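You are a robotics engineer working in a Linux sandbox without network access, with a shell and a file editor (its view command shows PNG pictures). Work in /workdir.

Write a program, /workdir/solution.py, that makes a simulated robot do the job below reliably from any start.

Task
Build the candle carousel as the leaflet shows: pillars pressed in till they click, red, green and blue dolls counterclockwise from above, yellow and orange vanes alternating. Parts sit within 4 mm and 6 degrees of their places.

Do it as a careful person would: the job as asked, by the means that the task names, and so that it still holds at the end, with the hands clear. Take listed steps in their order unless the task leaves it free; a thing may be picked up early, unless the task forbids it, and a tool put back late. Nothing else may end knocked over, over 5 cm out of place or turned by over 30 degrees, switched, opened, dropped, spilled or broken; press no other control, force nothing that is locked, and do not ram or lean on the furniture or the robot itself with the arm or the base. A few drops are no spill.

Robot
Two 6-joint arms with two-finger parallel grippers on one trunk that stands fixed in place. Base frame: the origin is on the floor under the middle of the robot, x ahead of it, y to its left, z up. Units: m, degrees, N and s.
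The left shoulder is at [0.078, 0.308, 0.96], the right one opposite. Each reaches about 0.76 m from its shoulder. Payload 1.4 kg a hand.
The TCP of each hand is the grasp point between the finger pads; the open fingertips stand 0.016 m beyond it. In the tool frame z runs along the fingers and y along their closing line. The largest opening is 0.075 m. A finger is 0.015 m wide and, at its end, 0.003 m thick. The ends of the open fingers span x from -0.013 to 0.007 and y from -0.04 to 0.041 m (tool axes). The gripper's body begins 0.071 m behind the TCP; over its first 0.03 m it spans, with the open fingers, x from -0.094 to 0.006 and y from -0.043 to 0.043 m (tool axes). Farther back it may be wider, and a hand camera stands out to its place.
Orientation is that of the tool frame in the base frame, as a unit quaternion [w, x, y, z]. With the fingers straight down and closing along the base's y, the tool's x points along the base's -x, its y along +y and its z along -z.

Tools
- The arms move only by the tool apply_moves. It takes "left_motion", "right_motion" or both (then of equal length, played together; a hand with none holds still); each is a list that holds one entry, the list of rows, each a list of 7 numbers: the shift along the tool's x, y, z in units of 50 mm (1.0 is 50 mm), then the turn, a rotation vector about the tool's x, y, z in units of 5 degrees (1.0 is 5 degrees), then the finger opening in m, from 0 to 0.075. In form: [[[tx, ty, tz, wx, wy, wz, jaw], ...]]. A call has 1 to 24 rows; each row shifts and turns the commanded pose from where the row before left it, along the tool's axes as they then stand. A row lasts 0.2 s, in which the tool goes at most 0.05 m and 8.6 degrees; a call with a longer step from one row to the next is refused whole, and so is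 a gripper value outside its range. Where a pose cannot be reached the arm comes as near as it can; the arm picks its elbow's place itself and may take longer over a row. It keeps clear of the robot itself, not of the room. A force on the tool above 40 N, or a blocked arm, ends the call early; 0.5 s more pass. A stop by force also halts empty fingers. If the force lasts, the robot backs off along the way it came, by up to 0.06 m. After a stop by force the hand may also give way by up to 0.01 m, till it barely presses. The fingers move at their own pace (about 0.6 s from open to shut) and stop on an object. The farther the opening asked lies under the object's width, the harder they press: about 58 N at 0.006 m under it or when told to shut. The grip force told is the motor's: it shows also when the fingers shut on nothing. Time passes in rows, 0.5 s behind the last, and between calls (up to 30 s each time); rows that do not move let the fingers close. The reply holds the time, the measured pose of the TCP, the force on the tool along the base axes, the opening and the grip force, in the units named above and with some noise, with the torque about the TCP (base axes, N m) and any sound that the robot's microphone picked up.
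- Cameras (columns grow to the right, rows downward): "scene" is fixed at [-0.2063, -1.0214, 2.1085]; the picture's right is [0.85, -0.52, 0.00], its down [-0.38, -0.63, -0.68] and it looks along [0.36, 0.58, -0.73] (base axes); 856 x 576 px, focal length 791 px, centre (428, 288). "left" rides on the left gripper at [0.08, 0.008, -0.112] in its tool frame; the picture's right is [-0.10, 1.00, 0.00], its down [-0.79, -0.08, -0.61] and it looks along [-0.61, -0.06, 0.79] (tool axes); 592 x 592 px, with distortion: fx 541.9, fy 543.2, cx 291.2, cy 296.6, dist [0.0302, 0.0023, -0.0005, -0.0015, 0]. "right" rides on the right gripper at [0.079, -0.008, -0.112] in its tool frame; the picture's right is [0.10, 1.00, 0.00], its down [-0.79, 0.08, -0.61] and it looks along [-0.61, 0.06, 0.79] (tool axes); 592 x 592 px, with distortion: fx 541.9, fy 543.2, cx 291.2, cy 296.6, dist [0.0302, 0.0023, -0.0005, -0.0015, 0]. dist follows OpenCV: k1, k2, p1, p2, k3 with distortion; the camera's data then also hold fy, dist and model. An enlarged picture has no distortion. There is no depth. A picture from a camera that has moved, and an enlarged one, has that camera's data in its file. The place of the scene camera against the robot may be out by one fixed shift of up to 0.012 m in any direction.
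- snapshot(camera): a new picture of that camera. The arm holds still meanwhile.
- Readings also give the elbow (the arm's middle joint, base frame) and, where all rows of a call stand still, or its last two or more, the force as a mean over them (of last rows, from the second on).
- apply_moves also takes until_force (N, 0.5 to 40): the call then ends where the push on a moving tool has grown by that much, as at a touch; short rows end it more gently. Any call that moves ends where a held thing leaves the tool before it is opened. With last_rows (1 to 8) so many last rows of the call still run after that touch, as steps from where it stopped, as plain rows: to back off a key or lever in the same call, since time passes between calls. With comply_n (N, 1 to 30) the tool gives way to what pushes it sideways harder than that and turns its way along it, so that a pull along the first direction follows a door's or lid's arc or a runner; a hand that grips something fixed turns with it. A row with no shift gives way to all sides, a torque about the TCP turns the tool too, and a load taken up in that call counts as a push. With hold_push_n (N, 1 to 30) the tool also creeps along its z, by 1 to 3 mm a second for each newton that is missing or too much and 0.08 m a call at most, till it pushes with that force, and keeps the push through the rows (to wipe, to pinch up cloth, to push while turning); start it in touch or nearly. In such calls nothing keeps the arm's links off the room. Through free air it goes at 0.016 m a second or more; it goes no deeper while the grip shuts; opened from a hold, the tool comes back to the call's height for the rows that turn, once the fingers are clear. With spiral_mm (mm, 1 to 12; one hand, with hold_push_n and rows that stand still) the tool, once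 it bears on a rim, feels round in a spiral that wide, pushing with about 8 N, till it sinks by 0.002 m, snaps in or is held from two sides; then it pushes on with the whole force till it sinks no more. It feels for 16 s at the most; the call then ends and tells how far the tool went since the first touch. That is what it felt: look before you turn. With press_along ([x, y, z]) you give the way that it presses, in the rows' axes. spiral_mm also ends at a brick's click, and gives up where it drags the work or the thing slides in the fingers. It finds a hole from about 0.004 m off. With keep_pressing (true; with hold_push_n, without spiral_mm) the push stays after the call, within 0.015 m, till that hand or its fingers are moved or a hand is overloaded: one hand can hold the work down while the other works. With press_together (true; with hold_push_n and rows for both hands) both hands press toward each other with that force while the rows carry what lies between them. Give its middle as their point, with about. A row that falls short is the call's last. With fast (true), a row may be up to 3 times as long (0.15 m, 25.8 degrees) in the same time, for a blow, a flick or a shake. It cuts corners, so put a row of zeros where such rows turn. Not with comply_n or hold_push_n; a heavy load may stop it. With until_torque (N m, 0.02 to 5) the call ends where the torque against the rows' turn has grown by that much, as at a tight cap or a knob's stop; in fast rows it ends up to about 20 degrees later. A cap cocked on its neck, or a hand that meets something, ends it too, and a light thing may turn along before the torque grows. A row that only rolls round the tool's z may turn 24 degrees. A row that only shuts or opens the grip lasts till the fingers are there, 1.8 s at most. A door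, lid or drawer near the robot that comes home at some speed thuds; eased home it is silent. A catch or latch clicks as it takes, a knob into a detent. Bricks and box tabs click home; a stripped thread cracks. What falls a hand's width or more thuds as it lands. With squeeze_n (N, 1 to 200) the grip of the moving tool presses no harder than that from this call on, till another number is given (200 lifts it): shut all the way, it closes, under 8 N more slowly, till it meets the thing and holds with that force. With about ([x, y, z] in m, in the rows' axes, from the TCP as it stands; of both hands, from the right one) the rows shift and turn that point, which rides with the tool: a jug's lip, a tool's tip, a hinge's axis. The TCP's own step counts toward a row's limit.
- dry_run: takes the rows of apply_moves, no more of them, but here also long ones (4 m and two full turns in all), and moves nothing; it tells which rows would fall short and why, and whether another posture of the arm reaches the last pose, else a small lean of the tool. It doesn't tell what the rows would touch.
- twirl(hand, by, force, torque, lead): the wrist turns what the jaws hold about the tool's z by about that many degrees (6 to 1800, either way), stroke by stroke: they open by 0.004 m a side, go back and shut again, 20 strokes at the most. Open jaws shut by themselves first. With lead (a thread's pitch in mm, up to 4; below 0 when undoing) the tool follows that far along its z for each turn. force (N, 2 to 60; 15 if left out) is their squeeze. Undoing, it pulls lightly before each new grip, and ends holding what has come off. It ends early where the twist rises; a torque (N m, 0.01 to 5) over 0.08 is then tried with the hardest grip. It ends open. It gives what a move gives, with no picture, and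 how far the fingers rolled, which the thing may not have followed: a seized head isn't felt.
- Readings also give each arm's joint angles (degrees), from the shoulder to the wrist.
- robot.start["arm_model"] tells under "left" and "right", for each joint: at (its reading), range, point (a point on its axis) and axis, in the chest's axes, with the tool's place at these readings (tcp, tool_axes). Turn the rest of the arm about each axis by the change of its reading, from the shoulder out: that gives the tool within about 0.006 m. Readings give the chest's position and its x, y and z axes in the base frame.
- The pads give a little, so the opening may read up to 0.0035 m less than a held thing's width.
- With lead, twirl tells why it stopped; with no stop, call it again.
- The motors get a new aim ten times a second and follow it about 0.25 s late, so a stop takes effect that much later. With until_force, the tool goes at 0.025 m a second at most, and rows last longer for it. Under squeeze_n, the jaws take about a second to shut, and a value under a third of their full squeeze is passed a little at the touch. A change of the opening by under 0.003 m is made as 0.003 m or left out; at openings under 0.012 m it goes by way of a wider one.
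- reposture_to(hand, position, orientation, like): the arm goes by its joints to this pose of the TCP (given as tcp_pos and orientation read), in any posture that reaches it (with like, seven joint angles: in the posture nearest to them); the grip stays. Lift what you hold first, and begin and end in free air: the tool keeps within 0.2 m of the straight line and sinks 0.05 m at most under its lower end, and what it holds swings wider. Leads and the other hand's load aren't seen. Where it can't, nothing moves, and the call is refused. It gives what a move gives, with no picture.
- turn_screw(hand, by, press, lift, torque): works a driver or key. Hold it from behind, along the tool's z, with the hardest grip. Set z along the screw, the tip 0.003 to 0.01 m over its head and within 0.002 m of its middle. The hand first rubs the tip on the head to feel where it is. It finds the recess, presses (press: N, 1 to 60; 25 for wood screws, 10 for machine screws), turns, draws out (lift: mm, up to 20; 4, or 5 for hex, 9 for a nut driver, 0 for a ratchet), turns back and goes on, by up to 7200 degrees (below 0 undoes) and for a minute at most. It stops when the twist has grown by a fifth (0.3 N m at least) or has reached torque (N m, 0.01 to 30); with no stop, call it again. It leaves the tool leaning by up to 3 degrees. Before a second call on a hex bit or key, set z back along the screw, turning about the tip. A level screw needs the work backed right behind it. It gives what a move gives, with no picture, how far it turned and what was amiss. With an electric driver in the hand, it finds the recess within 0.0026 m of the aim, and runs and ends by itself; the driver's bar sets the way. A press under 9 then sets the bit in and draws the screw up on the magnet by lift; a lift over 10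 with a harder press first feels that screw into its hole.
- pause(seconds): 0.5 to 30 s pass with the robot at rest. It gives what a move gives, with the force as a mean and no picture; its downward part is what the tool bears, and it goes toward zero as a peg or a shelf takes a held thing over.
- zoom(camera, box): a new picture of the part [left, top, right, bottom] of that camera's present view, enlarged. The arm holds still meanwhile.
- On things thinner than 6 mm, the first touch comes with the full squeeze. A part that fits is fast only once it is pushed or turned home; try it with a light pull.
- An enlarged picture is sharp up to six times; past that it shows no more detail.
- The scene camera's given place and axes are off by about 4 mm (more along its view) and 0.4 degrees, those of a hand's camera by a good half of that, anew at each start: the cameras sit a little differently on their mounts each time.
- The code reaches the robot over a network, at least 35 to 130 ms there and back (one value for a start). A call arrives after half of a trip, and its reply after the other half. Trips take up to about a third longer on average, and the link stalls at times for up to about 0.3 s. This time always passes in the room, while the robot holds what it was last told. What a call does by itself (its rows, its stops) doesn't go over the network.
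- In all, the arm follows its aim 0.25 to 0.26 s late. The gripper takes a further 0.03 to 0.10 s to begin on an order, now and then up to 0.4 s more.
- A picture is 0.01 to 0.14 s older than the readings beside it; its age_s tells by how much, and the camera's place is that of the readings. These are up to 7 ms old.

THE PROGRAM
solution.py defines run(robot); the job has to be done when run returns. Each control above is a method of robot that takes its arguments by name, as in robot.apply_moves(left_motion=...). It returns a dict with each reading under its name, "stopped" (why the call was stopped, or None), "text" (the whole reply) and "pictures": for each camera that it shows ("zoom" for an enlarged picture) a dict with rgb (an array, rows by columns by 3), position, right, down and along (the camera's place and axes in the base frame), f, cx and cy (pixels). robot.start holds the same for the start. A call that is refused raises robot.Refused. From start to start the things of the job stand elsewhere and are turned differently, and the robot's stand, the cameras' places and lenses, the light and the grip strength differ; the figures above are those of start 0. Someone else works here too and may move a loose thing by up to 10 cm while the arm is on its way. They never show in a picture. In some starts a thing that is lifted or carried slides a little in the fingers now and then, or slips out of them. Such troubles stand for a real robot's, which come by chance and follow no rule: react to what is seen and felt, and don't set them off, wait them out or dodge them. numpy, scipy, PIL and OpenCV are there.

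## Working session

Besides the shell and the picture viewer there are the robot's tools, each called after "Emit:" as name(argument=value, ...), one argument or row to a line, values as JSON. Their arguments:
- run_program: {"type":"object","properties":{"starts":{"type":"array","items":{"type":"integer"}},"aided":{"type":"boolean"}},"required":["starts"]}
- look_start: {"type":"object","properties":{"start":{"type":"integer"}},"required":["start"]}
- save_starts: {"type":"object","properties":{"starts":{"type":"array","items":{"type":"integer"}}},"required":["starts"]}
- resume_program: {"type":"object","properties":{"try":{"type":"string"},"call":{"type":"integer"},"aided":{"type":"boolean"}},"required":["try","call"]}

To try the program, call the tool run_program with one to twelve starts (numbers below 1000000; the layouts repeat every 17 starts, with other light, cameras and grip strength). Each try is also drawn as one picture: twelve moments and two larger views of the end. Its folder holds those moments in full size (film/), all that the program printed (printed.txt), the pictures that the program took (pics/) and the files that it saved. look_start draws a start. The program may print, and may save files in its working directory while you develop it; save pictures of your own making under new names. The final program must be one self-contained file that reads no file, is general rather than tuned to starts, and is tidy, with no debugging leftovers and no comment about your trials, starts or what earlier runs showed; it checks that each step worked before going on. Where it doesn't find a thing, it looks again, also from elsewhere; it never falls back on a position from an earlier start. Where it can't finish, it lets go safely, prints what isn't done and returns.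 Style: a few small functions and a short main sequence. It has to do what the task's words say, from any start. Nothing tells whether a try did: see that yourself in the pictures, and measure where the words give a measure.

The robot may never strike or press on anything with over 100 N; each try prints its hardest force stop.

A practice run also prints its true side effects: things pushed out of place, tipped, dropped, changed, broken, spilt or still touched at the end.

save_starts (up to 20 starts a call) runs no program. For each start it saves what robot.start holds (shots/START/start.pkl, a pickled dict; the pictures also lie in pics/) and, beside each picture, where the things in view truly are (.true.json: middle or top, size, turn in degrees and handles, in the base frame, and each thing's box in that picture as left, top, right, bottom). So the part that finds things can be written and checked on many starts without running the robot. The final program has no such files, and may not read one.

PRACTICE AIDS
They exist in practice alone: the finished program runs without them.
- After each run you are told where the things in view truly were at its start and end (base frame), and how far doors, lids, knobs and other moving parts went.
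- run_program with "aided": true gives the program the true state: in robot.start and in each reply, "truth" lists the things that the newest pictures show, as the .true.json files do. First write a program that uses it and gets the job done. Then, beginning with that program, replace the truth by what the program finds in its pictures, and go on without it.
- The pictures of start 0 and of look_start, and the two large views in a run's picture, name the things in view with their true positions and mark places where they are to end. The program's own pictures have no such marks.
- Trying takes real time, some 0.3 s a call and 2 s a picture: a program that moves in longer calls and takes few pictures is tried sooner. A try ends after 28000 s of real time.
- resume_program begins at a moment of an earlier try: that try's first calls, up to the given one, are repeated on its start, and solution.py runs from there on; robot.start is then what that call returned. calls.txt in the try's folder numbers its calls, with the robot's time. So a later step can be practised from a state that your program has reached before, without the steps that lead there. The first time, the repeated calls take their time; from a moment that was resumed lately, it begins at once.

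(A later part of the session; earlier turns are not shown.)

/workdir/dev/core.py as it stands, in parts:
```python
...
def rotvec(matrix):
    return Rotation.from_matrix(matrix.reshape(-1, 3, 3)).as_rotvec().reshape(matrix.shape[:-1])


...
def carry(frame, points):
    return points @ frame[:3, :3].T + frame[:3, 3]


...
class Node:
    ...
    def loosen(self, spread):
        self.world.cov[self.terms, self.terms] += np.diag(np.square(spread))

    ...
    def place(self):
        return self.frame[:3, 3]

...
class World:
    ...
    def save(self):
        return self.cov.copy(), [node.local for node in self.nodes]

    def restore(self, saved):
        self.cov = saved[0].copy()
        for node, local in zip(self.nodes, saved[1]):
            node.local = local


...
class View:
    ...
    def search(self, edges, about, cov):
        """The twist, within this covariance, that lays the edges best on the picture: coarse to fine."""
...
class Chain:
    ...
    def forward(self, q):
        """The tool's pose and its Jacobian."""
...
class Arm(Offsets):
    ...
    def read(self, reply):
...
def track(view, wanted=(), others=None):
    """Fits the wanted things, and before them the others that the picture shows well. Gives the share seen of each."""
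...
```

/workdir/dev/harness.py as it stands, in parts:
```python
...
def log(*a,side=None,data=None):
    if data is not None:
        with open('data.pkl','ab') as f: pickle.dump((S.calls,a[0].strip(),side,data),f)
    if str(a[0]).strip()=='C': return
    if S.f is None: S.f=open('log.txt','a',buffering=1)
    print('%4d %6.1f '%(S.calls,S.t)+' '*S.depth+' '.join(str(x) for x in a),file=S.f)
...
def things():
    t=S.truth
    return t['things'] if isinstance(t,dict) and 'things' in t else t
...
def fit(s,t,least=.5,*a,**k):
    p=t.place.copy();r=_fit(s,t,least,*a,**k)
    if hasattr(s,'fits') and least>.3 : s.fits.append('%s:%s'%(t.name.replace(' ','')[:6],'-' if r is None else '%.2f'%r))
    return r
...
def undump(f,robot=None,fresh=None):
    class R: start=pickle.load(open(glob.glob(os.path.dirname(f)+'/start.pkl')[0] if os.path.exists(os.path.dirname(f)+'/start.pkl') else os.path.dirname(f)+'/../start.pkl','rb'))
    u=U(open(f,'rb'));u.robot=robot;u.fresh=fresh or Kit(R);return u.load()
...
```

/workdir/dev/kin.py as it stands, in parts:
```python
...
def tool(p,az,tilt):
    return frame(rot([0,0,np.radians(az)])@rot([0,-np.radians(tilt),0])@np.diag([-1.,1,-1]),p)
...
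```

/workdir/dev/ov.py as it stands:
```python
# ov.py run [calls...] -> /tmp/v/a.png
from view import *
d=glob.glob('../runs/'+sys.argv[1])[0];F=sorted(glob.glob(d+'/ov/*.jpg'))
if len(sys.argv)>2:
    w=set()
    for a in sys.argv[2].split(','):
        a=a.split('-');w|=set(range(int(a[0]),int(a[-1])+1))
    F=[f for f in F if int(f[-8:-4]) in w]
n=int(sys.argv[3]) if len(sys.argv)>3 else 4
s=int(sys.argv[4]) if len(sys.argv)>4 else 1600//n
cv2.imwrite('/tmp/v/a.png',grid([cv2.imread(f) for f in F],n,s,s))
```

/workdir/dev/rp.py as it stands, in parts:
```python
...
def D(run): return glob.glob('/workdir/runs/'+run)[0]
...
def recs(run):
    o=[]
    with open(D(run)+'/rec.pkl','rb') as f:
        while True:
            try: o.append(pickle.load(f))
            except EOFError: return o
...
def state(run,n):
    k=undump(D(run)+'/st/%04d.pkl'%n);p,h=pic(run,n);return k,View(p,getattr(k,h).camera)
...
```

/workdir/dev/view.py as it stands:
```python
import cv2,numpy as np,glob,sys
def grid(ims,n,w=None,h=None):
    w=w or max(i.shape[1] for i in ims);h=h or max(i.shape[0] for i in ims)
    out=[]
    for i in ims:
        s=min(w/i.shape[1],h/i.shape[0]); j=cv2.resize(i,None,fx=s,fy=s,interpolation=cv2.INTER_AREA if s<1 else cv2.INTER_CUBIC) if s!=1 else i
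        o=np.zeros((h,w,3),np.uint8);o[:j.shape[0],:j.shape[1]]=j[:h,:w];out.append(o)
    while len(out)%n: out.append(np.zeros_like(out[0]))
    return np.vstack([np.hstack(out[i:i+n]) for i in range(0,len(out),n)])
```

```bash
cd /workdir/dev; python3 brief.py 023 | cut -c1-700
```

```text
== 023_start100
 ck1@15 26s: NOTE tints [0. -118. -135. -115. 121. 114.]
 ck2@40 58s: STE togo [-85.1 -53.4 0.] -89.8 @20 TROUBLE the base has moved STE togo [-65.3 -34.8 0.] -87.8 gap 8.3 togo [-2.4 5.5 0.] -1.1
 ck3@85 79s: l turntable gap 9.0 @59 TROUBLE the seat of the turntable has moved h4 [-0.3 -0.4 9.6] [-0.2 -0. 0.5] sits [0.2 -0.1 0.4] [0.1 0.1 -0.]
 ck4@119 55s: l red doll gap 24.3 h4 [0.5 0.4 0.7] sits [-0.5 -0.1 -0.3] [-0. -0.1 -0.]
 ck5@174 94s: STE togo [0. 0. 0.] -107.0 gap 9.2 togo [-0. 0. 0.] 1.3 l green doll gap 23.8 h6 [0.3 -0.1 0.4] sits [-0.3 0.1 -0.3] [-0.1 0. 0.]
 ck6@219 83s: STE togo [0. 0. 0.] -116.6 gap 9.2 togo [-0. 0. 0.] 1.0 l blue doll gap 23.5 h3 [0.1 -0.1 0.3] sits [-0.3 0.2 -0.1] [-0.1 -0. -0.]
 ck7@253 55s: l pillar gap 17.0 h3 [-0.1 0.1 7.] [-0.1 0. 1.1] p12F @248 SOUND ['heard: snap'] p20T sits [-0.1 0. 0.2] [0.3 -0.2 0.]
 ck8@303 74s: l pillar gap 17.0 h8 [0. 0.2 6.3] [0.2 -0. 1.] p12F @298 SOUND ['heard: snap'] p20T sits [-0.2 -0.1 -0.1] [0.2 -0.1 0.]
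 end@352: r tea light gap 36.5 h5 [-0.7 0.6 0.5] sits [-0. 0.4 0.4] [0.1 -0.2 0.] l tea light @341 STOPPED out of reach @342 TROUBLE the right arm was stopped on its way @343 STOPPED out of reach @344 TROUBLE the right arm was stopped on its way @345 STOPPED out of reach @346 TROUBLE the right arm was stopped on its way @347 STOPPED out of reach @348 TROUBLE the right arm was stopped on its way @349 STOPPED out of reach @350 TROUBLE the right arm was stopped on its way @351 STOPPED out of reach @352 TROUBLE the right arm was stopped on its way GAVE UP the right arm was stopped on its way
== 023_start103
 ck1@15 27s: NOTE tints [4. -146. -130. -102. 123. 121.]
 ck2@32 36s: STE togo [-71.3 -7.6 0.] -87.3 gap 8.3 togo [-2.5 0. -0.] -1.5
 ck3@68 55s: l turntable gap 9.0 h3 [-0.9 0.5 12.7] [-0.1 0.3 0.] sits [-0.2 -0.4 -0.] [0.2 0. -0.]
 ck4@112 61s: l red doll gap 23.4 h7 [1.1 0.4 0.5] sits [-0.5 0.1 -0.4] [0. -0. 0.]
 ck5@168 100s: STE togo [0. 0. 0.] -120.6 gap 9.0 togo [0. -0. 0.] 0.4 l green doll gap 22.7 h4 [0.3 0.2 0.4] sits [-0. 0.4 -0.4] [-0.1 0. 0.]
 ck6@210 77s: STE togo [0. 0. 0.] -115.3 gap 9.4 togo [-0. -0. 0.] 0.2 l blue doll gap 23.8 h2 [0.3 0.2 0.2] sits [-0.4 -0.4 -0.2] [0. -0.1 0.]
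 ck7@249 60s: l pillar gap 16.9 h4 [-0.1 0.1 11.3] [-0.1 0.1 0.8] p12F @244 SOUND ['heard: snap'] p20T sits [-0.2 -0. 0.] [0.3 -0.3 0.]
 ck8@287 54s: l pillar gap 16.9 h4 [-0.1 0.1 7.2] [-0.1 0.1 1.] p12F @282 SOUND ['heard: snap'] p20T sits [-0.2 0. 0.] [0.2 -0.1 0.]
 ck9@384 153s: r tea light gap 36.7 h10 [0. 0.9 0.5] sits [-0.3 0.5 0.4] [-0.1 -0.2 -0.] l tea light gap 36.7 h6 [-0.8 0.9 0.5] sits [-0.5 0.7 0.3] [-0. 0.2 0.]
 ck10@449 86s: r tea light gap 36.7 h14 [-0.6 -0.6 0.3] sits [-0.3 0.8 0.3] [-0.1 -0.2 -0.]
 ck11@496 70s: r tea light gap 36.7 h8 [0.4 0.7 0.6] sits [0.3 -0.2 0.3] [0. -0.2 0.]
 ck12@531 57s: r tea light gap 36.7 h4 [1.1 -0.4 0.5] sits [-0.3 0.4 0.4] [-0.1 -0.2 -0.]
 ck13@633 133s: STE togo [1.7 -7.7 0.] 17.8 l bridge gap 25.2 h9 [0.6 -0.6 28.] h4 [-0.5 0.3 27.9] h2 [-0.4 -0.4 27.9] h1 [-0.1 -1.6 28.1] h5 [-1.7 0.8 16.4] [-0.1 0.7 0.5] sits [-0.6 0.1 0.5] [-0.1 -0. -0.4]
 ck14@674 56s: l hub gap 16.9 h6 [-0.2 -0.5 6.3] [-0.1 -0.3 -0.5] sits [-0.5 0.4 -0.5] [0.1 0. -0.]
 ck15@727 73s: r yellow vane gap 11.9 h8 [0.6 0.1 3.8] [0. 0.1 0.9] sits [0.5 -0.2 0.5] [-0.1 2.4 0.1]
 ck16@769 60s: r orange vane gap 11.9 h6 [0.8 -0.1 1.] sits [0.7 0.1 0.6] [-0.1 2.9 0.2]
AttributeError: 'Thing' object has no attribute 'patch'
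 end@789: r yellow vane gap 11.9 @784 STOPPED stopped in row 17 (right hand): the held thing left the tool; the commanded pose is now the  @784 SOUND ['heard: thud'] @784 TROUBLE the right arm was stopped on its way Traceback (most recent call last):
== 023_start105
 ck1@15 24s: NOTE tints [52. -151. -109. -114. 119. 111.]
 ck2@50 74s: STE togo [-78.5 -21.5 0.] -89.3 @18 TROUBLE the base is not where it should be STE togo [-18.4 30.7 0.] -88.5 gap 9.0 togo [2.7 4.5 0.] -5.1
 ck3@88 58s: l turntable gap 9.4 h4 [0.1 0.5 5.8] [-0.1 0.2 0.] sits [-0.1 -0.2 -0.] [0.2 -0.1 0.]
 ck4@120 58s: l red doll gap 24.2 h2 [0.2 0.6 0.4] sits [-0.3 -0.4 -0.4] [-0. -0.1 -0.]
 ck5@153 57s: l green doll gap 23.8 h4 [-0.5 -0.3 -0.2] sits [0.1 0.4 -0.3] [-0. 0.1 0.]
 ck6@200 95s: STE togo [0. 0. 0.] 128.6 gap 9.4 togo [-0. 0. 0.] -0.9 l blue doll gap 24.2 h3 [-0.5 0.9 -0.2] sits [-0.3 0.4 -0.3] [-0. 0.1 0.]
 ck7@247 71s: l pillar gap 17.2 h8 [-0. -0.2 3.3] p12F @242 SOUND ['heard: snap'] p20T sits [-0. 0. 0.2] [0.3 -0.3 0.]
 ck8@297 76s: l pillar gap 17.2 h6 [0.1 -0.4 11.6] [0.1 -0. 1.] p12F @292 SOUND ['heard: snap'] p20T sits [-0.3 -0. -0.1] [0.1 -0.1 0.]
 ck9@397 154s: r tea light gap 36.7 h9 [-0.4 0.5 2.1] [-0.2 0. 0.2] sits [-0.1 -0.1 0.5] [-0.4 0.3 0.] l tea light gap 36.7 h8 [-0.8 0.7 0.6] sits [-0. 1. 0.3] [-0. 0.1 0.]
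 ck10@434 61s: r tea light gap 36.7 h4 [-0.7 -0.5 0.5] sits [-0.8 0.3 0.3] [-0.1 -0.1 -0.]
 ck11@480 71s: r tea light gap 36.7 h8 [0.4 0.7 0.2] sits [0.6 -0.4 0.5] [-0.6 0.1 0.]
 ck12@544 94s: r tea light gap 36.7 h13 [0.5 -0.5 0.4] sits [-0.4 0.5 0.3] [-0.2 -0.2 -0.]
 ck13@642 143s: STE togo [-62.6 6. 0.] -18.1 togo [8.7 -3.7 0.] -0.2 l bridge gap 25.0 h6 [1.2 -0.6 28.8] h6 [1.9 -0.9 28.6] h4 [-0. 0.8 16.7] [0.7 -0.9 0.5] sits [-0.6 0.5 0.4] [0.3 -0.1 0.1]
 ck14@683 59s: l hub gap 16.8 h6 [0.5 -0.2 6.4] [-0.2 -0.2 -0.5] sits [-0.2 0.3 -0.5] [-0.1 -0.2 -0.]
 ck15@733 73s: r yellow vane gap 12.1 h7 [0.5 -0.1 6.4] [0.1 -0. 0.7] sits [1. 0.1 0.6] [-0. 2.6 -0.1]
 ck16@809 99s: r orange vane gap 12.1 h16 [0.2 0.3 7.6] [-0. 0.3 0.9] sits [0.7 -0. 0.6] [0.1 2.9 0.4]
 ck17@884 100s: r yellow vane gap 12.1 h16 [0.5 0.3 11.5] [0.1 0.2 0.8] sits [1.2 0.2 0.5] [0.2 2.7 0.2]
 ck18@942 82s: r orange vane gap 12.1 h10 [0.8 0.4 5.9] [0.2 0.3 0.8] sits [1.1 -0.1 0.6] [0.1 2.6 0.2]
 ck19@1000 84s: r yellow vane gap 12.1 h10 [0.5 0.4 5.8] [0.1 0.2 0.8] sits [0.7 -0. 0.7] [-0. 2.5 0.1]
 end@1224: r orange vane gap 12.1 @1023 TROUBLE the seat of the orange vane has moved @1037 TROUBLE the seat of the orange vane has moved h20 [9.1 -1.3 33.5] @1096 STOPPED stopped in row 9 (right hand): the arm was blocked; the commanded pose is now the measured o @1102 STOPPED stopped in row 10 (right hand): the arm was blocked; the commanded pose is now the measured  @1108 STOPPED stopped in row 9 (right hand): the arm was blocked; the commanded pose is now the measured o @1111 STOPPED stopped in row 10 (right hand): the arm was blocked; the commanded pose is now the measured  @1114 STOPPED stopped in row 10 (right hand): the arm was blocked; the commanded pose is now the measured  @1120 S
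== 023_start111
 ck1@15 26s: NOTE tints [32. -159. -156. -136. 130. 125.]
 ck2@34 41s: STE togo [-71.1 -5.7 0.] 89.7 gap 8.1 togo [-6.2 -3.4 0.] -0.4
 ck3@79 62s: l turntable gap 9.0 h6 [-0. 0.3 5.7] [-0.1 0.2 0.2] sits [-0.1 -0.4 -0.] [0.2 0. -0.]
 ck4@115 52s: l red doll gap 24.0 h5 [0.9 0.1 0.5] sits [-0.4 -0.1 -0.5] [-0.1 0. 0.]
 ck5@163 84s: STE togo [0. 0. 0.] -107.9 gap 9.2 togo [-0. -0. 0.] 0.3 l green doll gap 23.8 h4 [0.4 0.2 0.5] sits [-0.4 -0.1 -0.4] [-0.1 0.1 0.]
 ck6@224 104s: STE togo [0. 0. 0.] -117.5 gap 9.2 togo [0. -0. 0.] 0.1 l blue doll gap 23.8 h7 [0.5 0.2 0.3] sits [-0.4 0.4 -0.2] [0. 0. -0.]
 ck7@265 64s: l pillar gap 16.9 h5 [0. 0.1 2.9] p12F @260 SOUND ['heard: snap'] p20T sits [-0.1 -0.1 -0.1] [0.4 -0.2 0.]
 ck8@315 74s: l pillar gap 16.9 h6 [-0. 0.3 8.6] [0.2 0.1 0.9] p12F @310 SOUND ['heard: snap'] p20T sits [-0.1 -0.2 0.] [0.2 0. -0.]
 ck9@404 142s: r tea light gap 36.5 h7 [0.2 0.7 0.4] sits [-0.6 0.3 0.3] [-0. -0.2 -0.] l tea light gap 36.5 h7 [-0.6 0.8 0.4] sits [-0.7 0.6 0.3] [-0. 0.1 0.]
 ck10@437 56s: r tea light gap 36.5 h3 [-0.7 -0.6 0.2] sits [0.1 0.8 0.3] [-0.3 -0.1 -0.]
 ck11@474 57s: r tea light gap 36.7 h5 [0.1 1.3 1.4] sits [0.8 0.3 0.3] [0.1 -0.3 0.]
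 ck12@520 73s: r tea light gap 36.7 h8 [0.7 -0.4 0.7] sits [-0.5 0.2 0.3] [-0. -0. -0.]
 ck13@682 255s: STE togo [6.8 -4.5 0.] -21.0 togo [15.3 -7.4 0.] -17.4 togo [15.8 -7.7 0.] -17.5 togo [14.2 -6.5 0.] -17.4 togo [15.7 -7.8 0.] -17.5 togo [15.6 -7.5 0.] -17.5 togo [15.6 -7.2 0.] -17.5 @621 TROUBLE the bridge does not go where it is wanted STE togo [-4.3 -7.2 0.] -17.5 togo [4. -6.9 0.] -11.7 l bridge gap 25.1 h6 [-1.4 1.2 17.1] [-0.1 0.1 0.4] sits [0.2 -0.1 0.3] [0.2 -0. 0.]
 ck14@718 53s: l hub gap 16.7 h4 [-0.2 -0.9 6.3] [-0.3 0.1 -0.7] sits [-0.1 -0.3 -0.5] [0.1 0. -0.]
 ck15@785 89s: r yellow vane gap 12.1 h12 [0.5 0.1 10.6] [0.3 0.4 0.9] sits [0.3 0.1 0.6] [-0.1 2.5 0.1]
 ck16@846 81s: r orange vane gap 12.1 h11 [0.5 0.3 2.5] [0.4 0.3 0.7] sits [0.6 0.2 0.7] [-0.1 2.7 0.2]
 ck17@887 60s: r yellow vane gap 12.1 h5 [0.6 0.2 2.6] [0.2 0.2 0.8] sits [0.5 0.3 0.6] [0.1 2.5 0.4]
 ck18@929 64s: r orange vane gap 12.1 h5 [0.2 0.5 13.] [0.4 0.2 0.7] sits [0.7 -0.1 0.7] [0. 2.5 0.4]
 ck19@982 74s: r yellow vane gap 12.1 h9 [0.6 0.4 5.] [0.3 0.3 0.8] sits [0.6 0. 0.6] [0. 2.2 0.4]
 end@1085: r orange vane gap 12.1 @1020 STOPPED stopped in row 12 (right hand): the arm was blocked; the commanded pose is now the measured  @1023 STOPPED stopped in row 11 (right hand): the arm was blocked; the commanded pose is now the measured  @1029 STOPPED stopped in row 10 (right hand): the arm was blocked; the commanded pose is now the measured  @1032 STOPPED stopped in row 11 (right hand): the arm was blocked; the commanded pose is now the measured  @1035 STOPPED stopped in row 11 (right hand): the arm was blocked; the commanded pose is now the measured  @1044 STOPPED stopped in row 11 (right hand): the arm was blocked; the commanded pose is now the measured  h16 [7.3 -4.3 43.3] @105
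```

```bash
cd /workdir/dev; grep -v " J " ../runs/023_start103/log.txt | awk '$1>=769 && $1<=790' | cut -c1-190 | sed 's/  */ /g' | head -40; python3 ov.py 023_start103 778-783 3 560; cp /tmp/v/a.png /tmp/v/1.png; python3 ov.py 023_start105 1009-1019 3 560; cp /tmp/v/a.png /tmp/v/2.png; ls ../runs/023_start103/ov | tail -8 | tr '\n' ' '
```

```text
 769 1160.7 CHECKPOINT 16 real 2580 cpu 219 pics 396
 769 1160.7 plan (np.int64(1), np.int64(1), np.int64(0), np.int64(7)) 2.892124045388092
 769 1160.7 pick right yellow vane
 769 1160.7 reach right yellow vane
 769 1160.7 travel right
 771 1166.5 fits rack:0.75 yellow:0.82
 773 1169.7 miss [ 3.8 -0.7 -22.2] [-0.2 0.3 -0. ] z 16.4
 773 1169.7 fits rack:0.80 yellow:0.68
 775 1171.8 miss [ 0.5 -0.8 -11.5] [0.1 0.4 0.3] z 9.3
 775 1171.8 fits rack:0.82 yellow:0.72
 777 1174.1 miss [-0.7 1.6 0.5] [-0.1 -0.2 -0.2] z -0.0
 777 1174.1 fits rack:0.82 yellow:0.74
 779 1178.0 miss [-0.1 -0. 1.2] [0.4 0.2 0.4] z -1.0
 779 1178.0 grab right yellow vane
 779 1178.0 fits rack:0.82 yellow:0.70
 780 1180.3 gap 11.9
 783 1184.7 put_in right yellow vane
 783 1184.7 travel right
 783 1184.7 fits rack:0.20 yellow:0.75
 784 1190.0 STOPPED stopped in row 17 (right hand): the held thing left the tool; the commanded pose is now the measured one
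 784 1190.0 SOUND ['heard: thud']
 784 1190.0 FAILED the right arm was stopped on its way
 784 1190.0 FAILED the right arm was stopped on its way
 784 1190.0 TROUBLE the right arm was stopped on its way
 784 1190.0 recover
 785 1191.6 travel right
 787 1196.7 survey
 787 1196.7 travel left
 789 1200.5 Traceback (most recent call last):
 789 1200.5 fits finger:0.75 base:0.17 hub:0.15 bridge:0.08 yellow:0.07 orange:0.29 tealig:0.15 yellow:0.02 pillar:0.09 tealig:0.12 pillar:0.06 tealig:0.12
0768.jpg 0771.jpg 0773.jpg 0775.jpg 0777.jpg 0779.jpg 0783.jpg 0789.jpg 
```

View /tmp/v/1.png

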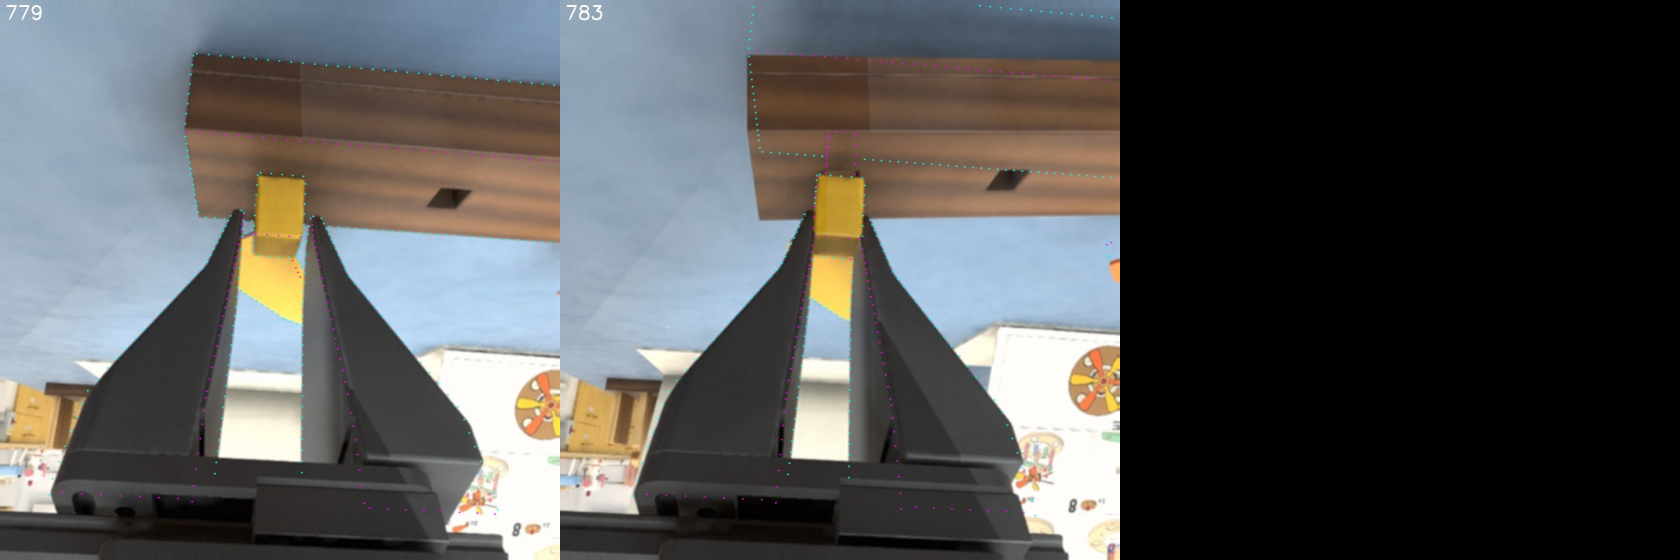

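View /tmp/v/2.png

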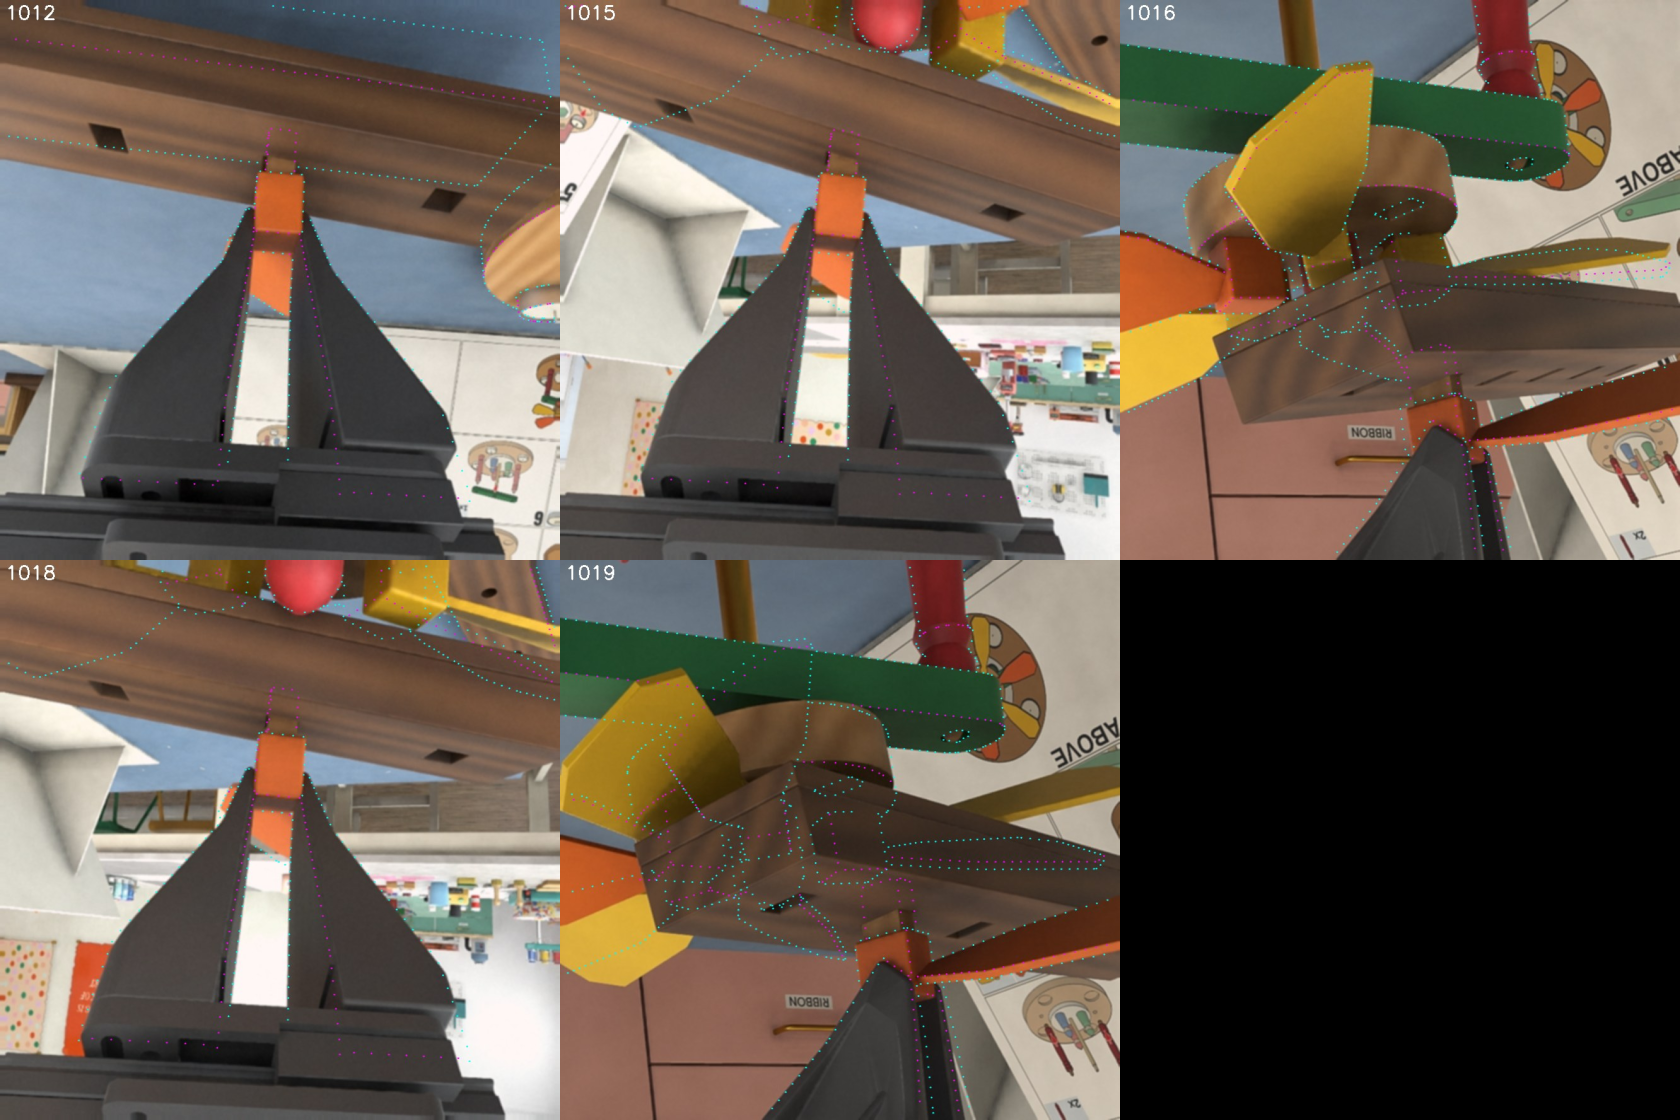

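```bash
cd /workdir/dev; python3 - <<'E'
from rp import *
R=recs('023_start100')
for n,name,k,r in R:
    if 338<=n<=345:
        print(n,name,len(k.get('right_motion',[[]])[0]),r.get('right_joint angles'),r.get('right_tcp_pos'),[l[:300] for l in r['text'].split('\n') if 'reach' in l or 'stopp' in l])
E
grep -v "fits" ../runs/023_start100/log.txt | awk '$1>=336 && $1<=344' | cut -c1-160 | sed 's/  */ /g'; grep -v " J " ../runs/023_start111/log.txt | awk '$1>=520 && $1<=560' | cut -c1-190 | sed 's/  */ /g' | head -70
```

```text
338 apply_moves 11 [62.5, 67.8, 0.0, 45.3, 74.0, 140.9, 93.9] [0.3759, 0.0882, 0.8069] []
339 snapshot 0 None None []
340 zoom 0 None None []
341 apply_moves 24 [68.3, 72.6, 0.0, 38.8, 79.4, 140.0, 102.1] [0.3338, 0.1191, 0.7933] ['right hand out of reach, approached as far as the arm can: row 4 (row 4: the arm would meet the other arm; short by 0.006 m and 0.0 degrees)']
342 reposture_to 0 [68.3, 72.4, 0.0, 39.0, 79.5, 140.0, 102.4] [0.3339, 0.1184, 0.7941] []
343 apply_moves 24 [68.3, 72.5, 0.0, 38.9, 79.6, 140.0, 102.4] [0.3336, 0.1187, 0.7942] ['right hand out of reach, approached as far as the arm can: row 1 (row 1: the arm would meet the other arm; short by 0.006 m and 1.0 degrees)']
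344 reposture_to 0 [68.3, 72.4, 0.0, 39.0, 79.5, 140.0, 102.4] [0.3339, 0.1185, 0.7942] []
345 apply_moves 24 [68.4, 72.6, 0.0, 38.8, 79.7, 140.0, 102.5] [0.3332, 0.1191, 0.794] ['right hand out of reach, approached as far as the arm can: row 2 (row 2: the arm would meet the other arm; short by 0.013 m and 0.0 degrees)']
 336 590.5 seen [-0.7 0.6 0.5] [-0.4 -0.8 -0. ]
 336 590.5 leave right tea light
 336 590.5 let_go right
 338 596.2 J [ 18 18 15 -25 6 25] [ 1 1 -1 1 0 1] None
 340 596.2 sits [-0. 0.4 0.4] [ 0.1 -0.2 0. ]
 340 596.2 plan (np.int64(0), np.int64(0), np.int64(1), np.int64(9)) 7.453075320473347
 340 596.2 pick left tea light
 340 596.2 reach left tea light
 340 596.2 travel right
 341 601.4 STOPPED out of reach
 342 602.3 FAILED the right arm was stopped on its way
 342 602.3 FAILED the right arm was stopped on its way
 342 602.3 FAILED the right arm was stopped on its way
 342 602.3 TROUBLE the right arm was stopped on its way
 342 602.3 recover
 342 602.3 travel right
 343 603.9 STOPPED out of reach
 344 604.8 FAILED the right arm was stopped on its way
 344 604.8 FAILED the right arm was stopped on its way
 344 604.8 TROUBLE the right arm was stopped on its way
 344 604.8 recover
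 344 604.8 travel right
 520 837.5 CHECKPOINT 12 real 1699 cpu 159 pics 258
 520 837.5 steer bridge
 520 837.5 left to go [ 6.8 -4.5 0. ] -21.032537777075913
 520 837.5 plan None -1.0
 520 837.5 stroke 1 2 0 [np.int64(1), np.int64(5)] 10.632085512579753
 520 837.5 stroke 2 2 0 [np.int64(1), np.int64(6)] 10.289734644607984
 520 837.5 reach left bridge
 520 837.5 travel right
 522 842.9 travel left
 524 846.8 fits bridge:0.92
 526 849.8 miss [ -2.7 -6.3 -28.1] [ 0.4 -0.1 0.1] z 25.3
 526 849.8 fits bridge:0.90
 528 852.3 miss [ -0.9 -4.5 -12.8] [ 0.1 -0.4 -0.2] z 11.3
 528 852.3 fits bridge:0.89
 530 854.8 miss [-0.6 -3.9 -1.1] [ 0.3 -0.2 -0.2] z 1.2
 530 854.8 fits bridge:0.88
 532 858.6 miss [-2.6 -2.2 0. ] [-0.1 -0.1 -0.1] z 1.4
 532 858.6 fits bridge:0.88
 534 862.5 miss [-5.5 -2.4 1.4] [ 0.1 -1. -0.1] z 1.7
 534 862.5 fits bridge:0.88
 536 866.4 miss [-0.7 -1.2 -0.2] [-0.2 0. -0.1] z 0.6
 536 866.4 drag left bridge
 536 866.4 fits bridge:0.86
 538 870.8 let_go left
 541 875.0 left to go [15.3 -7.4 0. ] -17.432062296456852
 541 875.0 plan None -1.0
 541 875.0 stroke 1 2 0 [np.int64(1), np.int64(5)] 10.672544636543309
 541 875.0 stroke 2 2 0 [np.int64(1), np.int64(6)] 10.2902434609142
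 541 875.0 reach left bridge
 541 875.0 travel left
 541 875.0 fits bridge:0.89
 543 878.3 fits bridge:0.91
 545 881.3 miss [ -0.7 0.8 -28.3] [-0.2 -0.2 -0.1] z 24.4
 545 881.3 fits bridge:0.90
 547 883.7 miss [ -0.9 0.7 -12.3] [ 0.1 -0. -0. ] z 10.9
 547 883.7 fits bridge:0.89
 549 886.2 miss [-0.1 0. 0.4] [-0.1 -0. 0. ] z -0.3
 549 886.2 drag left bridge
 549 886.2 fits bridge:0.89
 551 890.5 let_go left
 554 894.7 left to go [15.8 -7.7 0. ] -17.59677327611577
 554 894.7 plan None -1.0
 554 894.7 stroke 1 2 0 [np.int64(1), np.int64(5)] 10.673530474020357
 554 894.7 stroke 2 2 0 [np.int64(1), np.int64(6)] 10.290423678884043
 554 894.7 reach left bridge
 554 894.7 travel left
 554 894.7 fits bridge:0.91
 556 897.8 fits bridge:0.91
 558 900.8 miss [ -1.5 0.4 -27.6] [-0. 0.1 -0.3] z 24.2
 558 900.8 fits bridge:0.89
 560 903.2 miss [ 1.4 0.3 -12.5] [ 0.2 -0.2 -0.1] z 9.9
 560 903.2 fits bridge:0.89
```

```bash
cd /workdir/dev; cat > slides.py <<'E'
from rp import *
for d in sorted(glob.glob('../runs/'+sys.argv[1]+'*')):
    run=os.path.basename(d)
    class R: start=globals()['start'](run)
    fresh=Kit(R);last={};o=[]
    for f in sorted(glob.glob(d+'/st/*.pkl')):
        k=undump(f,fresh=fresh)
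        for a in k.arms:
            if a.held:
                key=(a.side,k.world.things.index(a.held))
                if key in last and last[key][1]>int(f[-8:-4])-8:
                    e=inv(last[key][0])@a.held.local;t,r=np.linalg.norm(e[:3,3])*1e3,np.linalg.norm(rotvec(e[:3,:3])[:2])/DEG
                    if t>2.2 or r>2.5: o.append('@%s %s %.1fmm %.1fdeg'%(f[-8:-4],a.held.name,t,r))
                last[key]=a.held.local,int(f[-8:-4])
    print(run,*o[:12],sep='; ')
E
python3 slides.py 023; python3 - <<'E'
from rp import *
for run in('023_start100','023_start103','023_start105','023_start111'):
    last={};o=[]
    for n,name,k,r in recs(run):
        for t in r.get('truth',[]):
            if t['name'] in('carousel base','vane holder'):
                p=np.r_[np.array(t['centre'][:2])*1e3,t['yaw']]
                if t['name'] not in last or np.abs(p-last[t['name']]).max()>2.5: o.append('@%d %s %d,%d/%d'%(n,t['name'][:1],*p));last[t['name']]=p
    print(run,*o[:16])
    v=[(n,t['centre'],t['yaw']) for n,name,k,r in recs(run) for t in r.get('truth',[]) if t['name']=='orange vane' and t['centre'][2]<.77 and -.335<t['centre'][1]<-.275]
    w=[]
    for x in v:
        if not w or np.abs(np.array(x[1])-w[-1][1]).max()>.002: w.append(x)
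    print('   ',w[:10])
E
```

```text
023_start100; @0064 turntable 3.4mm 1.3deg; @0065 turntable 3.2mm 1.3deg
023_start103
023_start105; @0416 tea light 1.3mm 3.1deg; @0417 tea light 1.1mm 2.6deg; @1018 orange vane 0.9mm 2.6deg
023_start111; @0998 orange vane 0.6mm 7.1deg; @1001 orange vane 0.6mm 5.5deg; @1010 orange vane 0.1mm 2.8deg; @1013 orange vane 0.6mm 3.3deg; @1016 orange vane 0.5mm 2.6deg
023_start100 @1 c 533,45/-94 @34 c 500,21/-146 @35 c 473,7/-179
    [(1, [0.443, -0.304, 0.766], 2.0)]
023_start103 @1 c 545,51/-91 @26 c 507,44/-143 @27 c 478,41/-175 @28 c 475,41/-177 @784 c 463,72/176
    [(1, [0.43, -0.293, 0.766], 3.0)]
023_start105 @1 c 549,37/-91 @17 c 511,5/-91 @18 c 499,-5/-91 @19 c 490,-12/-92 @44 c 476,-1/-150 @45 c 473,12/-174 @1200 c 467,8/-175 @1201 c 426,-20/-175
    [(1, [0.432, -0.313, 0.766], -2.0), (695, [0.425, -0.313, 0.767], -4.0)]
023_start111 @1 c 542,38/-88 @28 c 504,33/-32 @29 c 479,34/1 @1054 c 458,-37/4
    [(1, [0.419, -0.295, 0.766], -3.0)]
```

```bash
cd /workdir/dev; cat > t20.py <<'E'
from rp import *
k=undump(D('023_start100')+'/end.pkl');a,b=k.right,k.left
def pts(a):
    W=a.chain.forward(a.true*[1,1,1,1,1,0])[0]
    return {t.name:carry(t.frame,t.shape.skin) for t in a.parts}|{'wrist':carry(W,WRIST.skin)}
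print(b.place,b.reply['left_elbow'],a.place,a.reply['right_elbow'],np.degrees(b.q))
for n,p in pts(a).items():
    print(n,{m:round(cKDTree(q).query(p)[0].min()*1e3) for m,q in pts(b).items()},p.mean(0)*1e3)
for n,p in pts(b).items(): print(n,p.mean(0)*1e3)
print(a.chain.points*1e3,a.chain.axes,a.chain.tool[:3,3]*1e3,np.degrees(a.chain.at))
E
python3 t20.py; ls ../runs/023_start100/film | tail -3
```

```text
[0.3 0.3 1. ] [0.0051, 0.299, 1.2131] [0.3 0.1 0.8] [0.161, -0.048, 1.0399] [ -0.8 -16.6 110.6  71.   65.7 -54.2]
finger {'finger': 154, 'palm': 223, 'camera': 271, 'wrist': 289} [346.1 167.1 844.3]
palm {'finger': 136, 'palm': 180, 'camera': 231, 'wrist': 247} [295.1 151.9 889.1]
camera {'finger': 182, 'palm': 222, 'camera': 274, 'wrist': 292} [230.1 190.7 825.2]
wrist {'finger': 73, 'palm': 109, 'camera': 154, 'wrist': 175} [256.9 201.7 927.4]
finger [ 343.3  292.2 1072. ]
palm [ 292.5  279.1 1127.5]
camera [ 245.5  362.9 1092.1]
wrist [ 296.2  308.8 1194.2]
[[  60.1 -300.   919.1]
 [  79.6 -295.6  960. ]
 [ 118.  -286.9 1221.1]
 [ 363.9 -231.4 1227.7]
 [ 403.3 -222.5 1154.1]
 [ 365.  -230.5 1118.4]] [[ 0.   0.   1. ]
 [-0.2  1.   0. ]
 [-0.2  1.   0. ]
 [-0.2  1.   0. ]
 [-1.  -0.2 -0. ]
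 [ 0.   0.  -1. ]] [ 322.  -228.3  987.1] [12.7  8.6 93.7 77.1 89.  12.2]
09_404s.png
10_500s.png
11_614s.png
```

```bash
cd /workdir/dev; cat > t21.py <<'E'
from rp import *
import re
for run in('021_start19','022_start19','023_start103','023_start105','023_start111'):
    L=open(D(run)+'/log.txt').read().split('\n');o=[]
    for i,l in enumerate(L):
        if re.search(r'put_in right \w+ vane',l):
            n=int(l.split()[0])
            if not os.path.exists(D(run)+'/st/%04d.pkl'%n): continue
            try: k,v=state(run,n-(280 if 0 else 0))
            except Exception as e: o.append('%d:%s'%(n,type(e).__name__));continue
            if v.camera is not k.right.camera or k.right.place[2]>.85: continue
            track(v,[k.right.held]);r=[]
            for wider in(0,3,8):
                b=k.world.save();k.rack.loosen(k.rack.drift*wider);r.append('%.2f'%(v.fit(k.rack,.5) or 0));k.world.restore(b)
            o.append('%d:%s'%(n,'/'.join(r)))
    print(run,*o)
E
python3 t21.py
```

```text
021_start19 294:0.65/0.64/0.65
022_start19 296:0.64/0.65/0.64 348:0.67/0.67/0.67 580:0.69/0.68/0.70 675:0.74/0.74/0.73 786:0.74/0.74/0.74
023_start103 688:0.69/0.69/0.69 740:0.76/0.77/0.77 783:0.20/0.21/0.39
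023_start105 697:0.40/0.42/0.44 746:0.70/0.70/0.70 822:0.78/0.78/0.76 898:0.75/0.75/0.75 956:0.67/0.68/0.68 1012:0.11/0.15/0.40
023_start111 734:0.68/0.68/0.68 799:0.70/0.70/0.70 858:0.76/0.75/0.76 900:0.70/0.70/0.70 941:0.82/0.83/0.82 994:0.13/0.18/0.38
```

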